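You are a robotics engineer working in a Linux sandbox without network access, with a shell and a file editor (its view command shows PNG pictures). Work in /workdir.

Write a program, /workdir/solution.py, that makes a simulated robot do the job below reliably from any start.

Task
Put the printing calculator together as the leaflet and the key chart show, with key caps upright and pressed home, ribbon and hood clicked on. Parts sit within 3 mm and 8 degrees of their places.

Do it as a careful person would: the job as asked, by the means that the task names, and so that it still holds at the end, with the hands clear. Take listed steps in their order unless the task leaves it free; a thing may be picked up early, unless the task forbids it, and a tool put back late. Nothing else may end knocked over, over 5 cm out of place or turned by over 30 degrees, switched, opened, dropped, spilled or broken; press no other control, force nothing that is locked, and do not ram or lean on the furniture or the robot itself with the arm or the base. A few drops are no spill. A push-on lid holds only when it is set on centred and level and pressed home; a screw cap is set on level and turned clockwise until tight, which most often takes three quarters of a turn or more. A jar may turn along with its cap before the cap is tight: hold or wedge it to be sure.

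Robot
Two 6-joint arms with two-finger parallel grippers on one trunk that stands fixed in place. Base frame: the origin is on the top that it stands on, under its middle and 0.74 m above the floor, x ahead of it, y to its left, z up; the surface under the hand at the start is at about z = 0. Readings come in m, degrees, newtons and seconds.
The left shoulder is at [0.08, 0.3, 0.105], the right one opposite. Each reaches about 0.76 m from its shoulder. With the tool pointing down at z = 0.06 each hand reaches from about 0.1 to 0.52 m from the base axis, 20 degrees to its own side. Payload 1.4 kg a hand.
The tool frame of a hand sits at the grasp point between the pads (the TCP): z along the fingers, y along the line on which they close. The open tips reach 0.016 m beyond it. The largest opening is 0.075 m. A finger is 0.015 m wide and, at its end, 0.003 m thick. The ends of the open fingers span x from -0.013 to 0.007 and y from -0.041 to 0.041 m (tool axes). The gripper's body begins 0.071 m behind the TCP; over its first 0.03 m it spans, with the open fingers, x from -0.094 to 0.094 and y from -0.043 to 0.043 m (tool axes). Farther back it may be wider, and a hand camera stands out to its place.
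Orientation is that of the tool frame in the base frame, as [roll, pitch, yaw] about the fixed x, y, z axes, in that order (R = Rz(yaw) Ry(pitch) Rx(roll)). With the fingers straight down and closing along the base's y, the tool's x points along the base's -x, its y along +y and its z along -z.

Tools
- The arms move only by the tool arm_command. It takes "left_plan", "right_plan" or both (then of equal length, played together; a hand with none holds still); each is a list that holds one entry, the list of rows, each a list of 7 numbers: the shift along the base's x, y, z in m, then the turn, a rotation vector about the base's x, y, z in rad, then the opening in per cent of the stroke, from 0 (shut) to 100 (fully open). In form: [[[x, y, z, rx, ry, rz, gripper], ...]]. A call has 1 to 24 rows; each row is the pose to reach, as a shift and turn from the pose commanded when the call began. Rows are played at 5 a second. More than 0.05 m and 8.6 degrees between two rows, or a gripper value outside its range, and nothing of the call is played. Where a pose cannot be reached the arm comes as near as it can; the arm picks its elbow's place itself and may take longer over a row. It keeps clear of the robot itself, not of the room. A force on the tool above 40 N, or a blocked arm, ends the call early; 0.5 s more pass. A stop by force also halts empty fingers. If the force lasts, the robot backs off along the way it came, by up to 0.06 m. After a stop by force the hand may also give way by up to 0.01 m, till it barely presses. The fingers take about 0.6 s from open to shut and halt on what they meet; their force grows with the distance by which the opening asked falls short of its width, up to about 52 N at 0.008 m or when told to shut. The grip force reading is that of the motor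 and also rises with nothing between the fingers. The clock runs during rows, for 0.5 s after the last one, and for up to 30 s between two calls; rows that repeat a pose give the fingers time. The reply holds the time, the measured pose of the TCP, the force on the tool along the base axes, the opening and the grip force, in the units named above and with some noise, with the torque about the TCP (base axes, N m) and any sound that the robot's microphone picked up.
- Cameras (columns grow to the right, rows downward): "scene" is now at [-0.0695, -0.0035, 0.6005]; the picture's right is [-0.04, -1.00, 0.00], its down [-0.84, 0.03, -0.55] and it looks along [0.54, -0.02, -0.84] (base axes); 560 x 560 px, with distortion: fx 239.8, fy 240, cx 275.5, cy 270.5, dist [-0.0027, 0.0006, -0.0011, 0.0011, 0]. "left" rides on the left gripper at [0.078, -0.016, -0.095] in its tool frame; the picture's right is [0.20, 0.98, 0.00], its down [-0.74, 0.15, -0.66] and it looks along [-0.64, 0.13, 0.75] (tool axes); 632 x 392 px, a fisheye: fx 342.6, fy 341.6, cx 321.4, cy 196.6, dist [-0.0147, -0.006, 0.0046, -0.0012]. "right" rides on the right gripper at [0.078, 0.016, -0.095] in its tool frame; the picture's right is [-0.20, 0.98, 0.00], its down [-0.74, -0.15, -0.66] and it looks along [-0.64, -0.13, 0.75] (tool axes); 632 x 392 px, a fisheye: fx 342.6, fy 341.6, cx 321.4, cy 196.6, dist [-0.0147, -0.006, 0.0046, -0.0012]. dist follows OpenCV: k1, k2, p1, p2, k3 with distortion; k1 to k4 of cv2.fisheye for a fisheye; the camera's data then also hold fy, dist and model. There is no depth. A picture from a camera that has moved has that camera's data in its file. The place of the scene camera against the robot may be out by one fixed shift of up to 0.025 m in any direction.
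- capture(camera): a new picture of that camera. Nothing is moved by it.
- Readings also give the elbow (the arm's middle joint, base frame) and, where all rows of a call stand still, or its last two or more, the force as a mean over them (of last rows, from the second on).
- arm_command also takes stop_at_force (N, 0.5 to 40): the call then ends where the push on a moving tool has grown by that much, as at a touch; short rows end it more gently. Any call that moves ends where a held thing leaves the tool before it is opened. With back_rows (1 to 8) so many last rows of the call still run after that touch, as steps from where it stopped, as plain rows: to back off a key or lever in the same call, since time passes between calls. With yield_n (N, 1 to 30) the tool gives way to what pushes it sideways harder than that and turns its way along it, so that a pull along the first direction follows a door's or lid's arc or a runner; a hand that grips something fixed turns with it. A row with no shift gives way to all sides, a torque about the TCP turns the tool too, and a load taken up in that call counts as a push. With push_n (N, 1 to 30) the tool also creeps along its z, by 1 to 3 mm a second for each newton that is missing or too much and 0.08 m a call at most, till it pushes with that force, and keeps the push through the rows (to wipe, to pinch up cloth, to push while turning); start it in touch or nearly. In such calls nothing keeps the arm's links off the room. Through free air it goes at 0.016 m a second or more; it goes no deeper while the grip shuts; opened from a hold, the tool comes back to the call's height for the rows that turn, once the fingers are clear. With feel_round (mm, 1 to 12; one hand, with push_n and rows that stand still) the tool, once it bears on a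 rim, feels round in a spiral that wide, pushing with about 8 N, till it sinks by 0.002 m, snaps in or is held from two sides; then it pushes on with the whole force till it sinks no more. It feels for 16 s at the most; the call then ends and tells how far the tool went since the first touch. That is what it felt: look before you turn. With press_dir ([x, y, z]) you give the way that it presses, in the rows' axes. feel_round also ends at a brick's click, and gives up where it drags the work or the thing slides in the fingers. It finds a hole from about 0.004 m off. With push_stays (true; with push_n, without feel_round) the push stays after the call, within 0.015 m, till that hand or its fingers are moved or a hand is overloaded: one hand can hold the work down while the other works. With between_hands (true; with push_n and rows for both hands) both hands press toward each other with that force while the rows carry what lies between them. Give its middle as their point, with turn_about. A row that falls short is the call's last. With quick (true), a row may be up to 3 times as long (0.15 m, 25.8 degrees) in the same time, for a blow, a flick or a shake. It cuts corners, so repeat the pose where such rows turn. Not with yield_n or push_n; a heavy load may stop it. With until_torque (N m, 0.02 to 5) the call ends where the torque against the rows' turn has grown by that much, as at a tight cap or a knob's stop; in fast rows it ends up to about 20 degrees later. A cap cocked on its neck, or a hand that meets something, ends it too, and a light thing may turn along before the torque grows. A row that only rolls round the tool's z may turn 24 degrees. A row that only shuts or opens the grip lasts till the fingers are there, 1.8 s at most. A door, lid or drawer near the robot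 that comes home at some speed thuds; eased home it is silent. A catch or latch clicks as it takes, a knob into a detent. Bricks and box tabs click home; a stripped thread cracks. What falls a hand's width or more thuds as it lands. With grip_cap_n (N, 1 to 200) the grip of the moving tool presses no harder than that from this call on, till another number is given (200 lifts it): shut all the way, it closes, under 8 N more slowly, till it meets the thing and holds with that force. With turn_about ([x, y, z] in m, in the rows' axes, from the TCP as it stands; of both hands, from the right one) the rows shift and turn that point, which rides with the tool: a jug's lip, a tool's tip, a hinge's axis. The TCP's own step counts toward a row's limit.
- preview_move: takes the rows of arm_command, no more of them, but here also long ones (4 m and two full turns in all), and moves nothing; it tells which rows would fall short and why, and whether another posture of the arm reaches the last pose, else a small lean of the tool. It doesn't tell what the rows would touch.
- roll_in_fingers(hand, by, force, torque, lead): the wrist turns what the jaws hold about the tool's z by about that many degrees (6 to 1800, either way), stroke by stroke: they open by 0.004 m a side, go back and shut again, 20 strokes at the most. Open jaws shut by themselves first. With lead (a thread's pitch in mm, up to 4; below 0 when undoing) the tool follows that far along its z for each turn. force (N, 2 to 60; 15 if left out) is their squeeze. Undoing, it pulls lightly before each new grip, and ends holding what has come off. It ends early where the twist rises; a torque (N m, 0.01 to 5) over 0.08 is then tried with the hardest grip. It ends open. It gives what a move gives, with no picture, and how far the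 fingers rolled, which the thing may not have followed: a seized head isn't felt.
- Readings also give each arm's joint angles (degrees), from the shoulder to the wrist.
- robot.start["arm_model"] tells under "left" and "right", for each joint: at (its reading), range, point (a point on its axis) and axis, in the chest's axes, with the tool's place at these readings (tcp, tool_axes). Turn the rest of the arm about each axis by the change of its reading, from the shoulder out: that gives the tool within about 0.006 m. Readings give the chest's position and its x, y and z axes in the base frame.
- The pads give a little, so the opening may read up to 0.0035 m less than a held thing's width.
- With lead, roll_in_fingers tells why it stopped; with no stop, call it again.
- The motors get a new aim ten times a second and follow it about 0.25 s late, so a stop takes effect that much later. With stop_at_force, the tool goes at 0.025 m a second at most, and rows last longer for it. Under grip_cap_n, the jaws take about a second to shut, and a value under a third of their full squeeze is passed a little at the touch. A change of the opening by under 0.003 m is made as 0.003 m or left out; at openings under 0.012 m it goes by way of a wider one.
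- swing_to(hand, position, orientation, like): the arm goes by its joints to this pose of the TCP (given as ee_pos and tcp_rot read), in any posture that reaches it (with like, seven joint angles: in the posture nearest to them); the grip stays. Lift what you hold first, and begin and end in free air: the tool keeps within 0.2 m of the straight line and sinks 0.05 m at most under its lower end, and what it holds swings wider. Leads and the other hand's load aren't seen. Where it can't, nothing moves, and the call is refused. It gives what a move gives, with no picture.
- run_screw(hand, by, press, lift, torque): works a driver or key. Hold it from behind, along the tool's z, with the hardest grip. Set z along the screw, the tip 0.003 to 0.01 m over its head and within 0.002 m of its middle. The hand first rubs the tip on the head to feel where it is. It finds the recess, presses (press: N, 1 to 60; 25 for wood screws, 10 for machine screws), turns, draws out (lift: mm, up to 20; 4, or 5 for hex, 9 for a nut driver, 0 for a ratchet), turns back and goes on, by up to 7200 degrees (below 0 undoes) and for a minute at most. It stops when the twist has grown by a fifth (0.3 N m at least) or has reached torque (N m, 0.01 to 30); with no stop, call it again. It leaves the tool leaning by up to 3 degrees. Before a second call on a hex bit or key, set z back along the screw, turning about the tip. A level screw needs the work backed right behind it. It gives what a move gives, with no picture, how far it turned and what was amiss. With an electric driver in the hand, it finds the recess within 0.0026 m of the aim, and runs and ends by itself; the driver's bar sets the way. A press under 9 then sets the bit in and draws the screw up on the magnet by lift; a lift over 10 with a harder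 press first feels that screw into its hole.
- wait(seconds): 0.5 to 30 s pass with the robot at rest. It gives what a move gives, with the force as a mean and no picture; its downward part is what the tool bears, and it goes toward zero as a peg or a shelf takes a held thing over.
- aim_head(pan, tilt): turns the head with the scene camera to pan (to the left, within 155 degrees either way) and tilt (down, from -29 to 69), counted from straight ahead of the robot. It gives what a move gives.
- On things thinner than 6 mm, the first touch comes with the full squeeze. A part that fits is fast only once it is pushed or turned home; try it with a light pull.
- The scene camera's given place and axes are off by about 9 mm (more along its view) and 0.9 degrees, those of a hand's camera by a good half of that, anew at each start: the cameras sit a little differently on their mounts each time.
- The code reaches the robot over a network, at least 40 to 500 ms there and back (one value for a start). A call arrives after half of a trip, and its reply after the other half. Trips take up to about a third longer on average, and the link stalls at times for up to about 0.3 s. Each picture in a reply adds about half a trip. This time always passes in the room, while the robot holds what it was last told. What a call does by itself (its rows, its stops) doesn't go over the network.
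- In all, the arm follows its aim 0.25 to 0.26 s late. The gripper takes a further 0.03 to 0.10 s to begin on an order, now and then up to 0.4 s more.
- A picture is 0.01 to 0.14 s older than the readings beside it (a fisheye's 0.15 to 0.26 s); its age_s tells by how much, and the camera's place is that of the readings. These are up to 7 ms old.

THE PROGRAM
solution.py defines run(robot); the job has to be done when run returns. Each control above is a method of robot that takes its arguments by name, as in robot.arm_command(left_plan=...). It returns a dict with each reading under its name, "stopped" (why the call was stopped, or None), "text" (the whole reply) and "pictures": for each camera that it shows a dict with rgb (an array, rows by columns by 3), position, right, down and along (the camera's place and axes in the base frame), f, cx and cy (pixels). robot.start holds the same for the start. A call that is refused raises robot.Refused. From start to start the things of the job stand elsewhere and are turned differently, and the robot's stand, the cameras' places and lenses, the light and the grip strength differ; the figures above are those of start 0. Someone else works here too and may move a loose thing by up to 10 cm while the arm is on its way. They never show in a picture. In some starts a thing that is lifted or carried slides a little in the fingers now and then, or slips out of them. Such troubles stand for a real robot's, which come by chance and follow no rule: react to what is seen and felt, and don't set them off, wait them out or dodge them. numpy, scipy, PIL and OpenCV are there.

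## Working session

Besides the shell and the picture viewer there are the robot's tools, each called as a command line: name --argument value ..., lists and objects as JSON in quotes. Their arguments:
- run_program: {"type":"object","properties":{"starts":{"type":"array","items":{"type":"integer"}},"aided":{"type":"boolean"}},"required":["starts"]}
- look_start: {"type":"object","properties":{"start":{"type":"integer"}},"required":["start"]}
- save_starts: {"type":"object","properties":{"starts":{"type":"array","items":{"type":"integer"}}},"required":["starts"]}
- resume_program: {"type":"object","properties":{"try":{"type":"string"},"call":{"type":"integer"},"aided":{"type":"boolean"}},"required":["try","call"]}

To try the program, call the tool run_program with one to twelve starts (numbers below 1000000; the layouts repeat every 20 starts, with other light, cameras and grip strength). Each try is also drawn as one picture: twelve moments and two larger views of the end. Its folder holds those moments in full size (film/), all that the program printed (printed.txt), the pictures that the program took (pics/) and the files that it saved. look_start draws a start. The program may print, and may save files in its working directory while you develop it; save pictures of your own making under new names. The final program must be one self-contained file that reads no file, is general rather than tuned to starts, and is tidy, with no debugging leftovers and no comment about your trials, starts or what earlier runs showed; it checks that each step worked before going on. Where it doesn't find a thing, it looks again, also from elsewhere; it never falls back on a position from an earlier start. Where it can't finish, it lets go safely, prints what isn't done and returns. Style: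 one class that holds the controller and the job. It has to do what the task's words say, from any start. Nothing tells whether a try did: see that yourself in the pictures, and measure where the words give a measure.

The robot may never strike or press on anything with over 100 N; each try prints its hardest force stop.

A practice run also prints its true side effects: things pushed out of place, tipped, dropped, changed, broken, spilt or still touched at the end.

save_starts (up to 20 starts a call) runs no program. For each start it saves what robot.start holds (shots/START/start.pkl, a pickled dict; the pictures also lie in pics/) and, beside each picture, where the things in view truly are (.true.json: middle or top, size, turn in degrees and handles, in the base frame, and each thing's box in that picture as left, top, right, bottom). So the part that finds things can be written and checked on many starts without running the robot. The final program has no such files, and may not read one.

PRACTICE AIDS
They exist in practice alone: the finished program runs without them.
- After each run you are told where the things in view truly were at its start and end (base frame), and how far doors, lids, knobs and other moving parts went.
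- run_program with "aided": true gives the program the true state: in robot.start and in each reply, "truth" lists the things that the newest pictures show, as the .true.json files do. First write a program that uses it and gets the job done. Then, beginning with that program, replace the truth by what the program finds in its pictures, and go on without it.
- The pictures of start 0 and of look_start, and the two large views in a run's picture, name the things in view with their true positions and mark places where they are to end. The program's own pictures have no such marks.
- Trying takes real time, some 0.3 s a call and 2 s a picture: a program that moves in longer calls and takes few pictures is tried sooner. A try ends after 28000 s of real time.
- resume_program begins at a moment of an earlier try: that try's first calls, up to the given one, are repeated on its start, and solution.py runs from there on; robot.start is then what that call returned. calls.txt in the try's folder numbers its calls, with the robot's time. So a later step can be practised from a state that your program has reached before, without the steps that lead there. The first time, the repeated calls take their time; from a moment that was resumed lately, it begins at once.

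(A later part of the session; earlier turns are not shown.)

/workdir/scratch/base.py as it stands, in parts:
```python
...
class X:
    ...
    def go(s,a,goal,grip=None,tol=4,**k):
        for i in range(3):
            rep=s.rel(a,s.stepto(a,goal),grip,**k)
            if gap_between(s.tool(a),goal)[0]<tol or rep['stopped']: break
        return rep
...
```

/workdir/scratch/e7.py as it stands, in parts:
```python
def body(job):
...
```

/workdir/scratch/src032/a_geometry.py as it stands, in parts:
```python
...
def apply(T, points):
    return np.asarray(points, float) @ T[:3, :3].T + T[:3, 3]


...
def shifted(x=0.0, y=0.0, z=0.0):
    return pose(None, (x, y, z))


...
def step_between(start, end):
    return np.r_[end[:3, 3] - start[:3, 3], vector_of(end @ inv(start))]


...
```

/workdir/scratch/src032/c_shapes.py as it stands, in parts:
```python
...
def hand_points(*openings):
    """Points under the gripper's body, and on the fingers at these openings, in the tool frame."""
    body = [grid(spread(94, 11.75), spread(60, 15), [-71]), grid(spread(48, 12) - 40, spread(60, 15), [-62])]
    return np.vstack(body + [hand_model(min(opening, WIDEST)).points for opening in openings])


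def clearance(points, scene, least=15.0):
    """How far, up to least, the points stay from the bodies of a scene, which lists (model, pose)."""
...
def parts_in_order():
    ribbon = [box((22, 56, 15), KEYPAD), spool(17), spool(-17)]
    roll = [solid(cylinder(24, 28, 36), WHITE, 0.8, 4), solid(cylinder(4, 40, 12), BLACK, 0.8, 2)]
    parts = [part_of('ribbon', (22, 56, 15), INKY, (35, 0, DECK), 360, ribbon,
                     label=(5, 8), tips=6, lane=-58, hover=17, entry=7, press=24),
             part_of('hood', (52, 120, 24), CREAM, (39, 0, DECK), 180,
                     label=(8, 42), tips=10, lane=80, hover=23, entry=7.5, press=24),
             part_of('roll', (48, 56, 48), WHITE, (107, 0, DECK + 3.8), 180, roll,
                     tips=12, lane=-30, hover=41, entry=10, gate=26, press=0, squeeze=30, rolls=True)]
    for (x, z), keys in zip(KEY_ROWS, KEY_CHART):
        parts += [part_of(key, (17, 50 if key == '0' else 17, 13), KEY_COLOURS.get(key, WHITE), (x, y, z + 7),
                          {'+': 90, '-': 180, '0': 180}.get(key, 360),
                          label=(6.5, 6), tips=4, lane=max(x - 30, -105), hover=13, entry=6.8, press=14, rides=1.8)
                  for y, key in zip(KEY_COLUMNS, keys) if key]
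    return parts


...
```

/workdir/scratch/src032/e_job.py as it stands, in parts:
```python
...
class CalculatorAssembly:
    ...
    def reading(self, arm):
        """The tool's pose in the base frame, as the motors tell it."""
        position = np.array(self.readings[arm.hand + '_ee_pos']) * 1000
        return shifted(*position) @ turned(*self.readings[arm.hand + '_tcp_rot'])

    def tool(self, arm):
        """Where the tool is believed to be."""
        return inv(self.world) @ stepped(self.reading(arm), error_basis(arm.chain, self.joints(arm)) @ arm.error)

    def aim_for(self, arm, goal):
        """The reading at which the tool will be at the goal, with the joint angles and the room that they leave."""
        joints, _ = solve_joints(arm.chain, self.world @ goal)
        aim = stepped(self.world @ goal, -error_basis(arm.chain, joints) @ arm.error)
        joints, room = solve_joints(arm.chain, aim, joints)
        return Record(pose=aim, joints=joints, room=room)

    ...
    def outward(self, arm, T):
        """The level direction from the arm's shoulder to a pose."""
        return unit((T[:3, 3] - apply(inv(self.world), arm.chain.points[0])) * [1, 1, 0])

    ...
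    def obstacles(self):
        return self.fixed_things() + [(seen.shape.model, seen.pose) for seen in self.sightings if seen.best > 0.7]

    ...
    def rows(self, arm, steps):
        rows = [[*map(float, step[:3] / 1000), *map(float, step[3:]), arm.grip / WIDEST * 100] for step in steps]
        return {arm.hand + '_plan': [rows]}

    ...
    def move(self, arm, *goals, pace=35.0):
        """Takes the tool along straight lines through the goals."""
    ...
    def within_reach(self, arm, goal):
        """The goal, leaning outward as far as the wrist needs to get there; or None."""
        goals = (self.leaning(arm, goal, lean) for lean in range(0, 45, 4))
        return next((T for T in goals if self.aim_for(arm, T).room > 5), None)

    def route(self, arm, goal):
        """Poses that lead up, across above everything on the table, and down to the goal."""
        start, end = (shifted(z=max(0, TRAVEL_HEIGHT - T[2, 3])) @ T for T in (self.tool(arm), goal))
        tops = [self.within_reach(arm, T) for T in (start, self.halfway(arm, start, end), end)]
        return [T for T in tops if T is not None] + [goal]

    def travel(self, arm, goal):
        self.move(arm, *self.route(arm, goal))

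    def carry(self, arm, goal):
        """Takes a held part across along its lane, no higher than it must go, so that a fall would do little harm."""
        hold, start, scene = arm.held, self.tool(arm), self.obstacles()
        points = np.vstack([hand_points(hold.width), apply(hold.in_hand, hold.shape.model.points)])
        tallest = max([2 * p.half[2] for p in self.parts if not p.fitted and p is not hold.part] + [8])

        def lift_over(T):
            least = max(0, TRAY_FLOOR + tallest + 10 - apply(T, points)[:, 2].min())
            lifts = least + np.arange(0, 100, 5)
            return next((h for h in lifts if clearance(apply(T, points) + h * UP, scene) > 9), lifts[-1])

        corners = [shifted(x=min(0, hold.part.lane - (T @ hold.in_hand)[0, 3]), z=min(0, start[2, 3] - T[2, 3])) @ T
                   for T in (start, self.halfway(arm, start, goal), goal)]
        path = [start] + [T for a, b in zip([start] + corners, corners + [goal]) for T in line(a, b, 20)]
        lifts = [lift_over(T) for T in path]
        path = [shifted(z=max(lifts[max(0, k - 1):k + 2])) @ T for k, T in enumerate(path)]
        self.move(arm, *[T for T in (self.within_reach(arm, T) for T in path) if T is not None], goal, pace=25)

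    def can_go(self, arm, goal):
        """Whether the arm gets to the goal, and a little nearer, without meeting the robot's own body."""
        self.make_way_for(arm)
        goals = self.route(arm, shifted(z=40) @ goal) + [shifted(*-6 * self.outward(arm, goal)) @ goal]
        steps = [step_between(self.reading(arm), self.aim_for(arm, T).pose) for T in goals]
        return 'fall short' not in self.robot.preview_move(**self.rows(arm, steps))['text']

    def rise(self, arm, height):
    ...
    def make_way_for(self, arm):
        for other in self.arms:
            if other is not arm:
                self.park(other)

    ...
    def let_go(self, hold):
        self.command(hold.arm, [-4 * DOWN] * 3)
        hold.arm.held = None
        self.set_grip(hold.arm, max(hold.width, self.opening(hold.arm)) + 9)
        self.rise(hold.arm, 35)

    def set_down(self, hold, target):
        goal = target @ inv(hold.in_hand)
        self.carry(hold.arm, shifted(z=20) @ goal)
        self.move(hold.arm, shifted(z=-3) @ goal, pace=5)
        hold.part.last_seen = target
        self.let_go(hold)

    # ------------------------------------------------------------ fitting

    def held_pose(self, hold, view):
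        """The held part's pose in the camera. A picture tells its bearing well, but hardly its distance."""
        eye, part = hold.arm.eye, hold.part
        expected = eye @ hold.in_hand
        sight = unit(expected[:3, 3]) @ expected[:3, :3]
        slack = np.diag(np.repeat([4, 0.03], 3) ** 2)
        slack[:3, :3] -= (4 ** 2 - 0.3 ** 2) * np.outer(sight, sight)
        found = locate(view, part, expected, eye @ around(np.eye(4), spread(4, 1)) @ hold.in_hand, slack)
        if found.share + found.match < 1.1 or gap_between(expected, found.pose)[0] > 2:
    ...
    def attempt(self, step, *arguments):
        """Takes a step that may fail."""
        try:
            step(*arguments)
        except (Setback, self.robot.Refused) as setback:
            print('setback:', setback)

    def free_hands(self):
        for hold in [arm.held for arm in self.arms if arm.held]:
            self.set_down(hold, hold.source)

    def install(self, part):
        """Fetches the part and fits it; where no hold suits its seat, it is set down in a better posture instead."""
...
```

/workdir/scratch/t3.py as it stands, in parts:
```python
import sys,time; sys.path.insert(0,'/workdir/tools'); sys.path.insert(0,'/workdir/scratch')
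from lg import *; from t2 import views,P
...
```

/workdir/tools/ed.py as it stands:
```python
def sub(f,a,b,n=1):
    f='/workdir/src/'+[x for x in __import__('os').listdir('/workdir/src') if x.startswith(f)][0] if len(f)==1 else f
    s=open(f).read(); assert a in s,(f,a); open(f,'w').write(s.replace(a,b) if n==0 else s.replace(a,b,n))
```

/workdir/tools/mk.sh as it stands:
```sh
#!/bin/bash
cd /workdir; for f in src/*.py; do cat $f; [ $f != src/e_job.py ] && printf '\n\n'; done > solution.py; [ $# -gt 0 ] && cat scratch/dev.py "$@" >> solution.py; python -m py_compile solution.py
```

View /workdir/scratch/o.png

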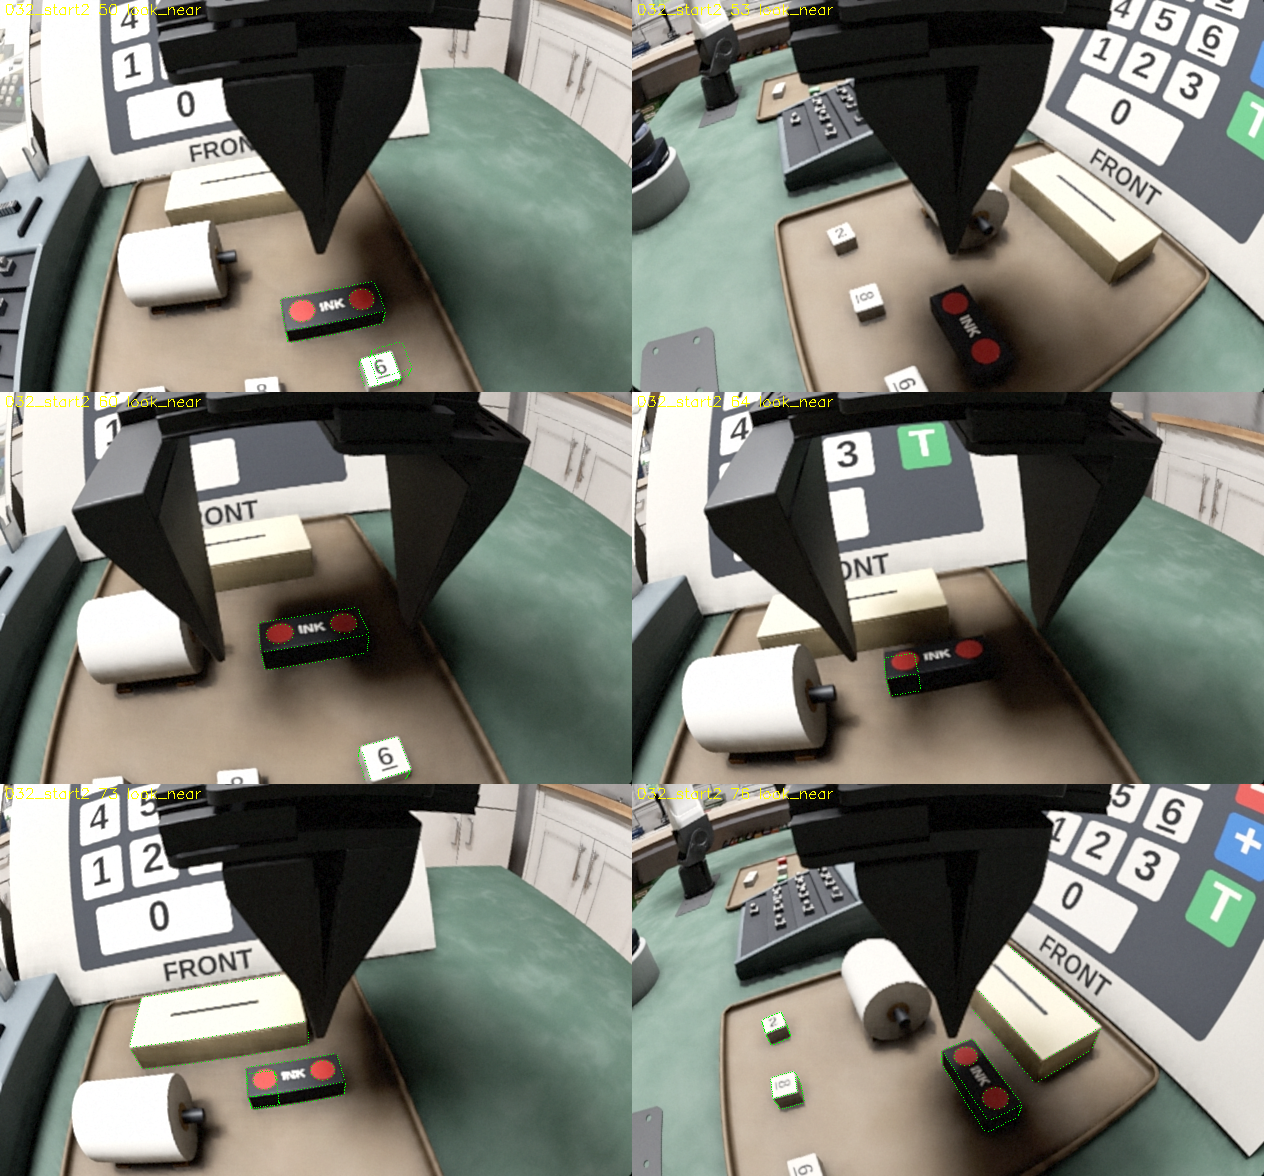

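```bash
cd /workdir && cat tools/ed.py && cat > scratch/p33.py <<'EOF'
import sys; sys.path.insert(0,'/workdir/tools')
from ed import sub
sub('e','''    def carry(self, arm, goal):
        """Takes a held part across along its lane, no higher than it must go, so that a fall would do little harm."""
        hold, start, scene = arm.held, self.tool(arm), self.obstacles()
''','''    def low_route(self, arm, goal, lane):
        """Poses that take a held part across in front of a lane's x, no higher than it must go."""
        hold, start, scene = arm.held, self.tool(arm), self.obstacles()
''')
sub('e','''shifted(x=min(0, hold.part.lane - (T @ hold.in_hand)[0, 3]), z''','''shifted(x=min(0, lane - (T @ hold.in_hand)[0, 3]), z''')
sub('e','''        self.move(arm, *[T for T in (self.within_reach(arm, T) for T in path) if T is not None], goal, pace=25)

    def can_go(self, arm, goal):
        """Whether the arm gets to the goal, and a little nearer, without meeting the robot's own body."""
        self.make_way_for(arm)
        goals = self.route(arm, shifted(z=40) @ goal) + [shifted(*-6 * self.outward(arm, goal)) @ goal]
        steps = [step_between(self.reading(arm), self.aim_for(arm, T).pose) for T in goals]
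        return 'fall short' not in self.robot.preview_move(**self.rows(arm, steps))['text']
''','''        return [T for T in (self.within_reach(arm, T) for T in path) if T is not None] + [goal]

    def carry(self, arm, goal):
        """Takes a held part where a fall would do least harm: low, and along its lane as far as the arm can."""
        for lane in arm.held.part.lane + np.array([0, 30, 60, np.inf]):
            goals = self.low_route(arm, goal, lane)
            if self.can_pass(arm, goals[::len(goals) // 24 + 1]):
                return self.move(arm, *goals, pace=25)
        self.travel(arm, goal)

    def can_pass(self, arm, goals):
        """Whether the arm gets through the goals without meeting the robot's own body."""
        steps = [step_between(self.reading(arm), self.aim_for(arm, T).pose) for T in goals]
        return 'fall short' not in self.robot.preview_move(**self.rows(arm, steps))['text']

    def can_go(self, arm, goal):
        """Whether the arm gets to the goal from above, and a little nearer."""
        self.make_way_for(arm)
        nearer = shifted(*-6 * self.outward(arm, goal)) @ goal
        return self.can_pass(arm, self.route(arm, shifted(z=40) @ goal) + [nearer])
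''')
sub('e','''        hold.part.last_seen = target
        self.let_go(hold)
''','''        hold.part.last_seen = target
        self.let_go(hold)

    def set_down_here(self, hold):
        """Lowers the part onto whatever lies under it, and lets go."""
        here, scene = self.tool(hold.arm), self.obstacles()
        points = np.vstack([hand_points(hold.width), apply(hold.in_hand, hold.shape.model.points)])
        goals = (shifted(z=-depth) @ here for depth in range(0, 600, 2))
        goal = next(T for T in goals if clearance(apply(T, points), scene) < 1)
        self.move(hold.arm, goal, pace=8)
        hold.part.last_seen = goal @ hold.in_hand
        self.let_go(hold)
''')
sub('e','''            self.set_down(hold, hold.source)

''','''            self.attempt(self.set_down, hold, hold.source)
            if hold.arm.held:
                self.set_down_here(hold)

''')
sub('c','tips=6, lane=-58,','tips=6, lane=80,')
EOF
python scratch/p33.py && awk 'length>120' src/*.py; grep -n "lane" src/*.py
```

```text
def sub(f,a,b,n=1):
    f='/workdir/src/'+[x for x in __import__('os').listdir('/workdir/src') if x.startswith(f)][0] if len(f)==1 else f
    s=open(f).read(); assert a in s,(f,a); open(f,'w').write(s.replace(a,b) if n==0 else s.replace(a,b,n))
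src/b_vision.py:59:    planes, face = np.unique(np.round(hull.equations, 4) + 0.0, axis=0, return_inverse=True)
src/b_vision.py:69:    return Record(corners=corners, planes=planes, centre=centre, radius=norm(corners - centre, axis=1).max(),
src/b_vision.py:70:                  tones=np.outer(shade + (1 - shade) * np.clip(planes[:, 2], 0, 1), colour),
src/b_vision.py:91:            slope = local[i] @ body.planes[:, :3].T + 1e-12
src/b_vision.py:92:            t = -(body.planes[:, :3] @ eye + body.planes[:, 3]) / slope
src/c_shapes.py:119:            least = (near @ body.planes[:, :3].T + body.planes[:, 3]).max(1).min(initial=least)
src/c_shapes.py:142:    tips: how far above its underside the fingers end; lane: the x up to which it may be carried across, in front
src/c_shapes.py:160:                     label=(5, 8), tips=6, lane=80, hover=17, entry=7, press=24),
src/c_shapes.py:162:                     label=(8, 42), tips=10, lane=80, hover=23, entry=7.5, press=24),
src/c_shapes.py:164:                     tips=12, lane=-30, hover=41, entry=10, gate=26, press=0, squeeze=30, rolls=True)]
src/c_shapes.py:168:                          label=(6.5, 6), tips=4, lane=max(x - 30, -105), hover=13, entry=6.8, press=14, rides=1.8)
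src/d_spot.py:4:    """The pixels of a patch in the plane z = 0 of a pose in the camera; its x runs up and its y to the left."""
src/e_job.py:129:    def low_route(self, arm, goal, lane):
src/e_job.py:130:        """Poses that take a held part across in front of a lane's x, no higher than it must go."""
src/e_job.py:140:        corners = [shifted(x=min(0, lane - (T @ hold.in_hand)[0, 3]), z=min(0, start[2, 3] - T[2, 3])) @ T
src/e_job.py:148:        """Takes a held part where a fall would do least harm: low, and along its lane as far as the arm can."""
src/e_job.py:149:        for lane in arm.held.part.lane + np.array([0, 30, 60, np.inf]):
src/e_job.py:150:            goals = self.low_route(arm, goal, lane)
```

```bash
cd /workdir && tools/mk.sh scratch/e7.py && cat tools/st.py
```

```text
"""st.py RUN: one line per start: tries per part, and anything unusual"""
import sys,glob,re
for f in sorted(glob.glob(f'/workdir/runs/{sys.argv[1]}_*/notes.txt'),key=lambda p:int(p.split('start')[-1].split('/')[0])):
    out=[];odd=[];n=0;plan=''
    for l in open(f):
        w=l.split()
        if '== plan' in l: plan=w[4]; n=0
        if ' mode ' in l: n+=1
        if ' sits ' in l: out.append(f"{w[2]}{'' if w[3]=='True' else '!'}:{plan[0]}{plan.split('/')[-1]}"+(f"c{n}" if n else ''))
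        if '!!' in l or '== move' in l or 'TWEAK' in l or 'pop' in l or 'thud' in l or 'FRAME' in l and int(w[0])>20 or 'Error' in l or ' # ' in l and 'snap' not in l: odd.append(re.sub(' +',' ',l.strip())[:200])
    print(f.split('/')[-2],' '.join(out)); [print('     ',o) for o in odd[:int(sys.argv[2]) if len(sys.argv)>2 else 12]]
```

run_program --starts '[300,301,302,303,304,305,306,307]'

```text
start 300: the program ran to its end; ended at 907 s after 418 calls; force stops 0; side effects: none; picture: runs/033_start300/film.png
truly, at the start (base frame, m): paper roll middle [0.34, -0.185, 0.028], turned -90.0 degrees; zero key cap middle [0.226, 0.244, 0.011], turned -98.0 degrees; one key cap middle [0.344, 0.244, 0.011], turned -91.0 degrees; two key cap middle [0.255, -0.17, 0.011], turned 6.0 degrees; three key cap middle [0.404, 0.184, 0.011], turned -94.0 degrees; four key cap middle [0.284, 0.244, 0.011], turned -177.0 degrees; five key cap middle [0.404, 0.304, 0.011], turned -97.0 degrees; six key cap middle [0.255, -0.29, 0.011], turned -90.0 degrees; seven key cap middle [0.344, 0.184, 0.011], turned 7.0 degrees; eight key cap middle [0.255, -0.23, 0.011], turned -93.0 degrees; nine key cap middle [0.344, 0.304, 0.011], turned -176.0 degrees; total key cap middle [0.284, 0.184, 0.011], turned -96.0 degrees; plus key cap middle [0.404, 0.244, 0.011], turned -89.0 degrees; minus key cap middle [0.284, 0.304, 0.011], turned 8.0 degrees; ribbon cassette middle [0.34, -0.285, 0.012], turned -90.0 degrees; printer hood middle [0.423, -0.23, 0.016], turned -90.0 degrees
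truly, at the end (base frame, m): paper roll middle [0.457, 0.0, 0.078], turned -90.0 degrees; zero key cap middle [0.245, 0.021, 0.04], turned -90.0 degrees; one key cap middle [0.276, 0.052, 0.046], turned -90.0 degrees; two key cap middle [0.276, 0.021, 0.046], turned -90.0 degrees; three key cap middle [0.276, -0.01, 0.046], turned -90.0 degrees; four key cap middle [0.307, 0.052, 0.052], turned -90.0 degrees; five key cap middle [0.307, 0.021, 0.052], turned -90.0 degrees; six key cap middle [0.307, -0.01, 0.052], turned -90.0 degrees; seven key cap middle [0.338, 0.052, 0.058], turned -91.0 degrees; eight key cap middle [0.338, 0.021, 0.058], turned -90.0 degrees; nine key cap middle [0.338, -0.01, 0.058], turned -90.0 degrees; total key cap middle [0.276, -0.05, 0.046], turned -90.0 degrees; plus key cap middle [0.307, -0.05, 0.052], turned -90.0 degrees; minus key cap middle [0.338, -0.05, 0.058], turned -91.0 degrees; printer hood middle [0.389, 0.0, 0.062], turned -90.0 degrees; key tray middle [0.324, 0.244, 0.006], turned -90.0 degrees
the calculator is put together
calls 418 pictures 116 cpu 148 clock 907.0

start 301: the program ran to its end; ended at 864 s after 426 calls; force stops 0; side effects: none; picture: runs/033_start301/film.png
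truly, at the start (base frame, m): paper roll middle [0.34, -0.235, 0.028], turned -90.0 degrees; zero key cap middle [0.242, 0.18, 0.011], turned -98.0 degrees; one key cap middle [0.36, 0.18, 0.011], turned -91.0 degrees; two key cap middle [0.255, -0.22, 0.011], turned 6.0 degrees; three key cap middle [0.42, 0.12, 0.011], turned -94.0 degrees; four key cap middle [0.3, 0.18, 0.011], turned -177.0 degrees; five key cap middle [0.42, 0.24, 0.011], turned -97.0 degrees; six key cap middle [0.255, -0.34, 0.011], turned -90.0 degrees; seven key cap middle [0.36, 0.12, 0.011], turned 7.0 degrees; eight key cap middle [0.255, -0.28, 0.011], turned -93.0 degrees; nine key cap middle [0.36, 0.24, 0.011], turned -176.0 degrees; total key cap middle [0.3, 0.12, 0.011], turned -96.0 degrees; plus key cap middle [0.42, 0.18, 0.011], turned -89.0 degrees; minus key cap middle [0.3, 0.24, 0.011], turned 8.0 degrees; ribbon cassette middle [0.34, -0.335, 0.012], turned -90.0 degrees; printer hood middle [0.423, -0.28, 0.016], turned -90.0 degrees
truly, at the end (base frame, m): paper roll middle [0.458, -0.051, 0.078], turned -90.0 degrees; zero key cap middle [0.245, -0.029, 0.04], turned -89.0 degrees; one key cap middle [0.276, 0.002, 0.046], turned -90.0 degrees; two key cap middle [0.276, -0.029, 0.046], turned -90.0 degrees; three key cap middle [0.276, -0.06, 0.046], turned -90.0 degrees; four key cap middle [0.307, 0.002, 0.052], turned -90.0 degrees; five key cap middle [0.307, -0.029, 0.052], turned -90.0 degrees; six key cap middle [0.307, -0.06, 0.052], turned -89.0 degrees; seven key cap middle [0.338, 0.002, 0.058], turned -90.0 degrees; eight key cap middle [0.338, -0.029, 0.058], turned -89.0 degrees; nine key cap middle [0.338, -0.06, 0.058], turned -90.0 degrees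; total key cap middle [0.276, -0.1, 0.046], turned -90.0 degrees; plus key cap middle [0.307, -0.1, 0.052], turned -90.0 degrees; minus key cap middle [0.338, -0.1, 0.058], turned -90.0 degrees; printer hood middle [0.389, -0.05, 0.062], turned -90.0 degrees; hood tray middle [0.34, -0.28, 0.006], turned -90.0 degrees
the calculator is put together
calls 426 pictures 119 cpu 135 clock 864.1

start 302: the program ran to its end; ended at 1054 s after 480 calls; force stops 0; side effects: none; picture: runs/033_start302/film.png
truly, at the start (base frame, m): paper roll middle [0.29, -0.185, 0.028], turned -90.0 degrees; zero key cap middle [0.178, 0.229, 0.011], turned -100.0 degrees; one key cap middle [0.296, 0.225, 0.011], turned -93.0 degrees; two key cap middle [0.205, -0.17, 0.011], turned 6.0 degrees; three key cap middle [0.354, 0.163, 0.011], turned -96.0 degrees; four key cap middle [0.236, 0.227, 0.011], turned -179.0 degrees; five key cap middle [0.357, 0.283, 0.011], turned -99.0 degrees; six key cap middle [0.205, -0.29, 0.011], turned -90.0 degrees; seven key cap middle [0.294, 0.165, 0.011], turned 5.0 degrees; eight key cap middle [0.205, -0.23, 0.011], turned -93.0 degrees; nine key cap middle [0.297, 0.285, 0.011], turned -178.0 degrees; total key cap middle [0.234, 0.167, 0.011], turned -98.0 degrees; plus key cap middle [0.355, 0.223, 0.011], turned -91.0 degrees; minus key cap middle [0.237, 0.287, 0.011], turned 6.0 degrees; ribbon cassette middle [0.29, -0.285, 0.012], turned -90.0 degrees; printer hood middle [0.373, -0.23, 0.016], turned -90.0 degrees
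truly, at the end (base frame, m): paper roll middle [0.407, 0.0, 0.078], turned -90.0 degrees; zero key cap middle [0.195, 0.021, 0.04], turned -89.0 degrees; one key cap middle [0.226, 0.052, 0.046], turned -91.0 degrees; two key cap middle [0.226, 0.021, 0.046], turned -90.0 degrees; three key cap middle [0.226, -0.01, 0.046], turned -91.0 degrees; four key cap middle [0.257, 0.052, 0.052], turned -91.0 degrees; five key cap middle [0.257, 0.021, 0.052], turned -90.0 degrees; six key cap middle [0.257, -0.01, 0.052], turned -89.0 degrees; seven key cap middle [0.288, 0.052, 0.058], turned -90.0 degrees; eight key cap middle [0.288, 0.021, 0.058], turned -89.0 degrees; nine key cap middle [0.288, -0.01, 0.058], turned -89.0 degrees; total key cap middle [0.226, -0.05, 0.046], turned -88.0 degrees; plus key cap middle [0.257, -0.05, 0.052], turned -90.0 degrees; minus key cap middle [0.288, -0.05, 0.058], turned -90.0 degrees; printer hood middle [0.339, 0.0, 0.062], turned -90.0 degrees; key tray middle [0.276, 0.226, 0.006], turned -92.0 degrees
setback: the left hand fell short
the calculator is put together
calls 480 pictures 130 cpu 173 clock 1054.1

start 303: the program ran to its end; ended at 961 s after 471 calls; force stops 0; side effects: none; picture: runs/033_start303/film.png
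truly, at the start (base frame, m): paper roll middle [0.34, -0.085, 0.028], turned -90.0 degrees; zero key cap middle [0.224, 0.333, 0.011], turned -98.0 degrees; one key cap middle [0.342, 0.334, 0.011], turned -91.0 degrees; two key cap middle [0.255, -0.07, 0.011], turned 6.0 degrees; three key cap middle [0.402, 0.274, 0.011], turned -94.0 degrees; four key cap middle [0.282, 0.333, 0.011], turned -177.0 degrees; five key cap middle [0.401, 0.394, 0.011], turned -97.0 degrees; six key cap middle [0.255, -0.19, 0.011], turned -90.0 degrees; seven key cap middle [0.342, 0.274, 0.011], turned 7.0 degrees; eight key cap middle [0.255, -0.13, 0.011], turned -93.0 degrees; nine key cap middle [0.341, 0.394, 0.011], turned -176.0 degrees; total key cap middle [0.282, 0.273, 0.011], turned -96.0 degrees; plus key cap middle [0.402, 0.334, 0.011], turned -89.0 degrees; minus key cap middle [0.281, 0.393, 0.011], turned 8.0 degrees; ribbon cassette middle [0.34, -0.185, 0.012], turned -90.0 degrees; printer hood middle [0.423, -0.13, 0.016], turned -90.0 degrees
truly, at the end (base frame, m): paper roll middle [0.457, 0.1, 0.078], turned -90.0 degrees; zero key cap middle [0.245, 0.121, 0.04], turned -90.0 degrees; one key cap middle [0.276, 0.152, 0.046], turned -90.0 degrees; two key cap middle [0.276, 0.121, 0.046], turned -90.0 degrees; three key cap middle [0.276, 0.09, 0.046], turned -90.0 degrees; four key cap middle [0.307, 0.152, 0.052], turned -90.0 degrees; five key cap middle [0.307, 0.121, 0.052], turned -90.0 degrees; six key cap middle [0.307, 0.09, 0.052], turned -90.0 degrees; seven key cap middle [0.338, 0.152, 0.058], turned -90.0 degrees; eight key cap middle [0.338, 0.121, 0.058], turned -91.0 degrees; nine key cap middle [0.338, 0.09, 0.058], turned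 -90.0 degrees; total key cap middle [0.276, 0.05, 0.046], turned -90.0 degrees; plus key cap middle [0.307, 0.05, 0.052], turned -90.0 degrees; minus key cap middle [0.338, 0.05, 0.058], turned -90.0 degrees; printer hood middle [0.389, 0.1, 0.062], turned -90.0 degrees; key tray middle [0.322, 0.334, 0.006], turned -90.0 degrees
the calculator is put together
calls 471 pictures 127 cpu 223 clock 960.6

start 304: the program ran to its end; ended at 1288 s after 622 calls; force stops 0; side effects: none; picture: runs/033_start304/film.png
truly, at the start (base frame, m): paper roll middle [0.34, -0.185, 0.028], turned -90.0 degrees; zero key cap middle [0.235, 0.236, 0.011], turned -95.0 degrees; one key cap middle [0.352, 0.241, 0.011], turned -88.0 degrees; two key cap middle [0.255, -0.17, 0.011], turned 6.0 degrees; three key cap middle [0.415, 0.184, 0.011], turned -91.0 degrees; four key cap middle [0.293, 0.238, 0.011], turned -174.0 degrees; five key cap middle [0.409, 0.304, 0.011], turned -94.0 degrees; six key cap middle [0.255, -0.29, 0.011], turned -90.0 degrees; seven key cap middle [0.355, 0.181, 0.011], turned 10.0 degrees; eight key cap middle [0.255, -0.23, 0.011], turned -93.0 degrees; nine key cap middle [0.35, 0.301, 0.011], turned -173.0 degrees; total key cap middle [0.295, 0.178, 0.011], turned -93.0 degrees; plus key cap middle [0.412, 0.244, 0.011], turned -86.0 degrees; minus key cap middle [0.29, 0.298, 0.011], turned 11.0 degrees; ribbon cassette middle [0.34, -0.285, 0.012], turned -90.0 degrees; printer hood middle [0.423, -0.23, 0.016], turned -90.0 degrees
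truly, at the end (base frame, m): paper roll middle [0.458, -0.001, 0.078], turned -90.0 degrees; zero key cap middle [0.245, 0.021, 0.04], turned -89.0 degrees; one key cap middle [0.276, 0.052, 0.046], turned -90.0 degrees; two key cap middle [0.276, 0.021, 0.046], turned -89.0 degrees; three key cap middle [0.276, -0.01, 0.046], turned -90.0 degrees; four key cap middle [0.307, 0.052, 0.052], turned -90.0 degrees; five key cap middle [0.307, 0.021, 0.052], turned -90.0 degrees; six key cap middle [0.307, -0.01, 0.052], turned -89.0 degrees; seven key cap middle [0.338, 0.052, 0.058], turned -90.0 degrees; eight key cap middle [0.338, 0.021, 0.058], turned -90.0 degrees; nine key cap middle [0.338, -0.01, 0.058], turned -90.0 degrees; total key cap middle [0.276, -0.05, 0.046], turned -89.0 degrees; plus key cap middle [0.307, -0.05, 0.052], turned -90.0 degrees; minus key cap middle [0.338, -0.05, 0.058], turned -90.0 degrees; printer hood middle [0.389, 0.0, 0.062], turned -90.0 degrees; hood tray middle [0.34, -0.23, 0.006], turned -90.0 degrees
setback: roll has slipped out of the fingers
setback: roll has slipped out of the fingers
setback: the calculator is not where it was
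the calculator is put together
calls 622 pictures 168 cpu 295 clock 1287.7

start 305: the program ran to its end; ended at 1327 s after 553 calls; force stops 0; side effects: none; picture: runs/033_start305/film.png
truly, at the start (base frame, m): paper roll middle [0.34, -0.185, 0.028], turned -90.0 degrees; zero key cap middle [0.238, 0.243, 0.011], turned -99.0 degrees; one key cap middle [0.356, 0.241, 0.011], turned -92.0 degrees; two key cap middle [0.255, -0.17, 0.011], turned 6.0 degrees; three key cap middle [0.416, 0.181, 0.011], turned -95.0 degrees; four key cap middle [0.296, 0.242, 0.011], turned -178.0 degrees; five key cap middle [0.417, 0.301, 0.011], turned -98.0 degrees; six key cap middle [0.255, -0.29, 0.011], turned -90.0 degrees; seven key cap middle [0.356, 0.181, 0.011], turned 6.0 degrees; eight key cap middle [0.255, -0.23, 0.011], turned -93.0 degrees; nine key cap middle [0.357, 0.301, 0.011], turned -177.0 degrees; total key cap middle [0.296, 0.182, 0.011], turned -97.0 degrees; plus key cap middle [0.416, 0.241, 0.011], turned -90.0 degrees; minus key cap middle [0.297, 0.302, 0.011], turned 7.0 degrees; ribbon cassette middle [0.34, -0.285, 0.012], turned -90.0 degrees; printer hood middle [0.423, -0.23, 0.016], turned -90.0 degrees
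truly, at the end (base frame, m): paper roll middle [0.457, 0.0, 0.078], turned -90.0 degrees; zero key cap middle [0.245, 0.021, 0.04], turned -89.0 degrees; one key cap middle [0.276, 0.052, 0.046], turned -90.0 degrees; two key cap middle [0.276, 0.021, 0.046], turned -91.0 degrees; three key cap middle [0.276, -0.01, 0.046], turned -90.0 degrees; four key cap middle [0.307, 0.052, 0.052], turned -90.0 degrees; five key cap middle [0.307, 0.021, 0.052], turned -90.0 degrees; six key cap middle [0.307, -0.01, 0.052], turned -90.0 degrees; seven key cap middle [0.338, 0.052, 0.058], turned -90.0 degrees; eight key cap middle [0.338, 0.021, 0.058], turned -90.0 degrees; nine key cap middle [0.338, -0.01, 0.058], turned -90.0 degrees; total key cap middle [0.276, -0.05, 0.046], turned -90.0 degrees; plus key cap middle [0.307, -0.05, 0.052], turned -90.0 degrees; minus key cap middle [0.338, -0.05, 0.058], turned -90.0 degrees; printer hood middle [0.389, 0.0, 0.062], turned -90.0 degrees; key tray middle [0.336, 0.242, 0.006], turned -91.0 degrees
setback: ribbon is not to be found within reach
the calculator is put together
calls 553 pictures 159 cpu 390 clock 1327.3

start 306: the program ran to its end; ended at 884 s after 436 calls; force stops 0; side effects: none; picture: runs/033_start306/film.png
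truly, at the start (base frame, m): paper roll middle [0.34, -0.135, 0.028], turned -90.0 degrees; zero key cap middle [0.23, 0.314, 0.011], turned -98.0 degrees; one key cap middle [0.348, 0.315, 0.011], turned -91.0 degrees; two key cap middle [0.255, -0.12, 0.011], turned 6.0 degrees; three key cap middle [0.408, 0.255, 0.011], turned -94.0 degrees; four key cap middle [0.288, 0.314, 0.011], turned -177.0 degrees; five key cap middle [0.408, 0.375, 0.011], turned -97.0 degrees; six key cap middle [0.255, -0.24, 0.011], turned -90.0 degrees; seven key cap middle [0.348, 0.255, 0.011], turned 7.0 degrees; eight key cap middle [0.255, -0.18, 0.011], turned -93.0 degrees; nine key cap middle [0.348, 0.375, 0.011], turned -176.0 degrees; total key cap middle [0.288, 0.254, 0.011], turned -96.0 degrees; plus key cap middle [0.408, 0.315, 0.011], turned -89.0 degrees; minus key cap middle [0.288, 0.374, 0.011], turned 8.0 degrees; ribbon cassette middle [0.34, -0.235, 0.012], turned -90.0 degrees; printer hood middle [0.423, -0.18, 0.016], turned -90.0 degrees
truly, at the end (base frame, m): paper roll middle [0.457, 0.05, 0.078], turned -90.0 degrees; zero key cap middle [0.245, 0.071, 0.04], turned -90.0 degrees; one key cap middle [0.276, 0.102, 0.046], turned -90.0 degrees; two key cap middle [0.276, 0.071, 0.046], turned -90.0 degrees; three key cap middle [0.276, 0.04, 0.046], turned -90.0 degrees; four key cap middle [0.307, 0.102, 0.052], turned -90.0 degrees; five key cap middle [0.307, 0.071, 0.052], turned -90.0 degrees; six key cap middle [0.307, 0.04, 0.052], turned -90.0 degrees; seven key cap middle [0.338, 0.102, 0.058], turned -90.0 degrees; eight key cap middle [0.338, 0.071, 0.058], turned -90.0 degrees; nine key cap middle [0.338, 0.04, 0.058], turned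 -90.0 degrees; total key cap middle [0.276, 0.0, 0.046], turned -90.0 degrees; plus key cap middle [0.307, 0.0, 0.052], turned -90.0 degrees; minus key cap middle [0.338, 0.0, 0.058], turned -90.0 degrees; printer hood middle [0.389, 0.05, 0.062], turned -90.0 degrees; key tray middle [0.328, 0.315, 0.006], turned -90.0 degrees
the calculator is put together
calls 436 pictures 118 cpu 178 clock 883.8

start 307: the program ran to its end; ended at 923 s after 429 calls; force stops 0; side effects: none; picture: runs/033_start307/film.png
truly, at the start (base frame, m): paper roll middle [0.29, -0.185, 0.028], turned -90.0 degrees; zero key cap middle [0.178, 0.256, 0.011], turned -102.0 degrees; one key cap middle [0.296, 0.248, 0.011], turned -95.0 degrees; two key cap middle [0.205, -0.17, 0.011], turned 6.0 degrees; three key cap middle [0.351, 0.184, 0.011], turned -98.0 degrees; four key cap middle [0.236, 0.252, 0.011], turned 179.0 degrees; five key cap middle [0.36, 0.303, 0.011], turned -101.0 degrees; six key cap middle [0.205, -0.29, 0.011], turned -90.0 degrees; seven key cap middle [0.292, 0.188, 0.011], turned 3.0 degrees; eight key cap middle [0.205, -0.23, 0.011], turned -93.0 degrees; nine key cap middle [0.3, 0.308, 0.011], turned 180.0 degrees; total key cap middle [0.232, 0.192, 0.011], turned -100.0 degrees; plus key cap middle [0.356, 0.243, 0.011], turned -93.0 degrees; minus key cap middle [0.24, 0.312, 0.011], turned 4.0 degrees; ribbon cassette middle [0.29, -0.285, 0.012], turned -90.0 degrees; printer hood middle [0.373, -0.23, 0.016], turned -90.0 degrees
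truly, at the end (base frame, m): paper roll middle [0.407, 0.0, 0.078], turned -91.0 degrees; zero key cap middle [0.195, 0.021, 0.04], turned -91.0 degrees; one key cap middle [0.226, 0.052, 0.046], turned -90.0 degrees; two key cap middle [0.226, 0.021, 0.046], turned -90.0 degrees; three key cap middle [0.226, -0.01, 0.046], turned -90.0 degrees; four key cap middle [0.257, 0.052, 0.052], turned -91.0 degrees; five key cap middle [0.257, 0.021, 0.052], turned -90.0 degrees; six key cap middle [0.257, -0.01, 0.052], turned -90.0 degrees; seven key cap middle [0.288, 0.052, 0.058], turned -90.0 degrees; eight key cap middle [0.288, 0.021, 0.058], turned -90.0 degrees; nine key cap middle [0.288, -0.01, 0.058], turned -90.0 degrees; total key cap middle [0.226, -0.05, 0.046], turned -90.0 degrees; plus key cap middle [0.257, -0.05, 0.052], turned -90.0 degrees; minus key cap middle [0.288, -0.05, 0.058], turned -90.0 degrees; printer hood middle [0.339, 0.0, 0.062], turned -90.0 degrees; key tray middle [0.276, 0.249, 0.006], turned -94.0 degrees
the calculator is put together
calls 429 pictures 114 cpu 138 clock 923.0
```

```bash
cd /workdir && python tools/st.py 033 14; echo; sed -n 1,60p runs/033_start305/notes.txt | cut -c1-200
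```

```text
033_start300 ribbon:r10c1 hood:r10c1 roll:r10c1 7:l10c1 8:r10c1 9:l10c2 -:l20c1 4:l10c1 5:l10c1 6:r10c1 +:l10c1 1:l10c1 2:r10c1 3:l10c1 T:l10c1 0:l10c1
033_start301 ribbon:r10c1 hood:r20c5 roll:r10c1 7:l10c1 8:r10c1 9:l20c1 -:l20c1 4:l10c1 5:l10c1 6:r10c1 +:l20c2 1:l10c1 2:r10c1 3:l10c1 T:l20c1 0:l10c1
033_start302 ribbon:r10c1 hood:r10c1 roll:r5c1 7:l0c1 8:r10c1 9:l10c1 -:l20c1 4:l10c4 5:l20c1 6:r5c2 +:l10c1 1:l10c1 2:r10c1 3:l10c1 T:l10c2 0:l10c1
      256 # arm_command None ["left hand out of reach, approached as far as the arm can: row 8 (row 8: the arm would meet the robot's body; short by 0.004 m and 0.0 degrees)"]
      256 !! set_on the left hand fell short
033_start303 ribbon:r30c1 hood:r30c1 roll:l5c1 7:l0c2 8:r30c2 9:l10c1 -:l10c1 4:l10c1 5:l10c1 6:r20c2 +:l10c1 1:l10c1 2:r20c1 3:l10c1 T:l10c1 0:l5c1
      55 == move ribbon r-0/36 spare 24 merit 2 [ -54.99 -252.75 9.04] [-22.46 -85.62 16.59] tool -6/32 -> -0/-12 at [ -30. -285. 16.65] left 7
033_start304 ribbon:r20c3 hood:r20c1 roll:r20c1 7:l5c1 8:r20c1 9:l10c7 -:l20c2 4:l10c1 5:l10c1 6:r10c1 +:l20c2 1:l10c1 2:r10c1 3:l10c1 T:l10c2 0:l10c1
      93 # arm_command stopped in row 8 (right hand): the held thing left the tool; the commanded pose is now the measured one ['stopped in row 8 (right hand): the held thing left the tool; the commanded po
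      93 !! set_on roll has slipped out of the fingers
      103 == move roll r90/0 spare 24 merit 24 [ -3.77 -144.51 34.13] [ 8.76 -2.92 -10.55] tool 79/9 -> 90/0 at [ -8.4 -188.13 28. ] left 0
      135 # arm_command stopped in row 7 (right hand): the held thing left the tool; the commanded pose is now the measured one ['stopped in row 7 (right hand): the held thing left the tool; the commanded p
      135 !! set_on roll has slipped out of the fingers
      145 == move roll r90/0 spare 24 merit 22 [ -24.54 -153.85 32.94] [-7.69 11.96 -1.06] tool 91/-8 -> 90/0 at [ -8.4 -188.13 27.99] left 0
      170 == move roll r-90/0 spare 24 merit 24 [ -8.43 -186.76 28.61] [0.1 0. 0.5] tool -89/-0 -> -90/0 at [ -8.4 -188.13 28. ] left 0
      212 !! watch the calculator is not where it was
      212 !! set_on the calculator is not where it was
      221 FRAME [ 1.17 3.14 -6.36] [-0.01 -0.13 -1.11]
033_start305 ribbon:r20c3 hood:r20c1 roll:r30c2 7:l10c1 8:r20c1 9:l10c1 -:l20c1 4:l10c1 5:l10c1 6:r10c1 +:l10c1 1:l10c1 2:r10c1 3:l10c1 T:l10c1 0:l10c1
      31 == move ribbon None [ -10. -289.6 12.15] [ 0. 0. -0.2] None
      45 == move ribbon None [ -10.38 -289.15 12.66] [0. 0. 0.29] None
      55 == move ribbon None [ -10.65 -288.65 12.25] [ 0. 0. -0.01] None
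      58 == move ribbon None [ -9.66 -289.8 11.97] [ 0. 0. -0.22] None
      73 == move ribbon None [ -10.26 -287.27 12.17] [0. 0. 0.08] None
      79 == move ribbon None [ -10.13 -286.07 12.77] [0. 0. 0.34] None
      82 == move ribbon None [ -9.65 -286.06 12.62] [0. 0. 0.2] None
      86 == move ribbon None [ -9.42 -284.97 11.09] [0. 0. 0.04] None
      129 !! approach ribbon is not to be found within reach
      132 FRAME [ 0.22 0.04 -5.33] [-0. 0.01 -0.02]
033_start306 ribbon:r20c2 hood:r20c1 roll:r20c1 7:l10c1 8:r20c1 9:l10c1 -:l10c1 4:l10c1 5:l10c1 6:r10c1 +:l10c1 1:l10c1 2:r10c1 3:l10c1 T:l10c1 0:l5c1
033_start307 ribbon:r10c1 hood:r10c1 roll:r5c1 7:l0c1 8:r10c1 9:l10c1 -:l10c1 4:l10c1 5:l10c1 6:r5c1 +:l10c1 1:l10c1 2:r10c1 3:l10c1 T:l10c1 0:l5c1

4 FRAME [359.28   8.41  -5.1 ] [-0.01  0.02  0.6 ]
14 scan 0:0.93 4:0.92 7:0.94 T:0.90 -:0.87 3:0.86 9:0.83 1:0.79
17 scan +:0.96 1:0.93 7:0.93 5:0.91 9:0.90 3:0.89
28 scan roll:0.94 6:0.90 2:0.81 8:0.77
31 scan hood:0.86 ribbon:0.83 roll:0.71
31 == plan ribbon None [ -10.   -289.6    12.15] [ 0.   0.  -0.2]
31 == move ribbon None [ -10.   -289.6    12.15] [ 0.   0.  -0.2] None
33 suspects [([-60.0, -498.0, 8.0], [-67.0, -489.0, 19.0], 3), ([-10.0, -290.0, 8.0], [-10.0, -290.0, 20.0], 2), ([-202.0, -366.0, 8.0], [-206.0, -359.0, 20.0], 3)]
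39 tumbled 0.06 0.29 1 [ -53.43 -527.55   12.86] [-160.73  -89.99 -141.45]
45 tumbled 0.81 1.21 1 [  -9.92 -288.9    12.22] [-0.14  1.42  0.19]
45 scan hood:0.85 ribbon:0.81
45 == plan ribbon None [ -10.38 -289.15   12.66] [0.   0.   0.29]
45 == move ribbon None [ -10.38 -289.15   12.66] [0.   0.   0.29] None
52 tumbled 0.17 0.41 1 [-216.68 -343.76   12.94] [ -97.61   89.93 -130.  ]
55 scan 6:0.86 roll:0.85 ribbon:0.83 hood:0.55
55 == plan ribbon None [ -10.65 -288.65   12.25] [ 0.    0.   -0.01]
55 == move ribbon None [ -10.65 -288.65   12.25] [ 0.    0.   -0.01] None
58 scan roll:0.85 hood:0.86 ribbon:0.83
58 == plan ribbon None [  -9.66 -289.8    11.97] [ 0.    0.   -0.22]
58 == move ribbon None [  -9.66 -289.8    11.97] [ 0.    0.   -0.22] None
61 scan hood:0.86
64 scan hood:0.88
67 scan roll:0.93 2:0.81 8:0.80
70 scan 2:0.87 hood:0.85 6:0.75 8:0.72 8:0.58
73 scan roll:0.89 2:0.85 6:0.86 hood:0.88 ribbon:0.87 8:0.83 3:0.80
73 == plan ribbon None [ -10.26 -287.27   12.17] [0.   0.   0.08]
73 == move ribbon None [ -10.26 -287.27   12.17] [0.   0.   0.08] None
79 scan 2:0.91 8:0.86 ribbon:0.83 6:0.80 7:0.84 3:0.77 roll:0.57
79 == plan ribbon None [ -10.13 -286.07   12.77] [0.   0.   0.34]
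79 == move ribbon None [ -10.13 -286.07   12.77] [0.   0.   0.34] None
82 scan 2:0.93 8:0.83 roll:0.78 ribbon:0.75 T:0.77 6:0.71 7:0.71
82 == plan ribbon None [  -9.65 -286.06   12.62] [0.  0.  0.2]
82 == move ribbon None [  -9.65 -286.06   12.62] [0.  0.  0.2] None
86 scan 7:0.92 hood:0.94 T:0.89 4:0.91 1:0.84 1:0.83 ribbon:0.80 +:0.77
86 == plan ribbon None [  -9.42 -284.97   11.09] [0.   0.   0.04]
86 == move ribbon None [  -9.42 -284.97   11.09] [0.   0.   0.04] None
90 scan 8:0.89 2:0.85 7:0.88 hood:0.91 0:0.87 T:0.85 4:0.87 3:0.78 1:0.76 1:0.75 +:0.72
93 scan 2:0.92 8:0.87 4:0.86 T:0.82 6:0.79 0:0.77 8:0.80 ribbon:0.76 7:0.69
96 scan 7:0.95 0:0.92 T:0.90 4:0.91 -:0.90 1:0.89 +:0.87 9:0.82 5:0.83 4:0.59
99 scan 7:0.95 3:0.92 +:0.92 1:0.91 4:0.90 -:0.89 9:0.88 5:0.89 7:0.57
102 scan 0:0.91 T:0.90 4:0.91 1:0.89 -:0.89 6:0.83 4:0.71
105 scan 0:0.82 -:0.84 4:0.81 2:0.69 4:0.67
108 scan 1:0.95 4:0.91 7:0.93 9:0.91 -:0.88 5:0.87 3:0.86 T:0.82 T:0.55
111 scan +:0.96 7:0.94 1:0.94 9:0.91 5:0.91 3:0.89
114 scan 0:0.93 4:0.91 T:0.90 -:0.90 1:0.91 7:0.91 3:0.92 9:0.86
117 scan 0:0.91 T:0.90 4:0.88 7:0.87 -:0.63
120 scan 7:0.94 1:0.92 T:0.91 4:0.87 +:0.91 5:0.88 -:0.78 3:0.84 9:0.79
123 scan +:0.95 7:0.95 9:0.88 1:0.88 5:0.88 3:0.89
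126 scan 4:0.88 0:0.85 T:0.87 -:0.84 +:0.90 1:0.87 7:0.88 5:0.84 9:0.76 3:0.77
129 scan 0:0.88 4:0.88 -:0.87 1:0.90 T:0.87 9:0.77 7:0.78
129 !! approach ribbon is not to be found within reach
132 FRAME [ 0.22  0.04 -5.33] [-0.    0.01 -0.02]
142 scan 0:0.93 4:0.92 1:0.92 7:0.91 T:0.87 -:0.86 9:0.79 3:0.81
145 scan 7:0.95 +:0.95 1:0.93 9:0.93 5:0.92 3:0.89
156 scan 6:0.91 roll:0.88 2:0.75 8:0.68
159 scan roll:0.84 hood:0.86 ribbon:0.83
161 == plan ribbon r-0/20 spare 24 merit 41 [ -10.27 -289.86   11.89] [ 0.    0.   -0.11]
163 scan ribbon:0.84
169 picked q 0.50 0.80 [-1.7  -0.53 -0.18] 55.1
172   off [ 1.87 -0.13 33.74 -1.32  0.72  0.26] inhand [-3.29  0.12 -1.79  0.39] q 0.80 0.83 reg 0.70 424 F [0.6, 0.3, -0.8]
```

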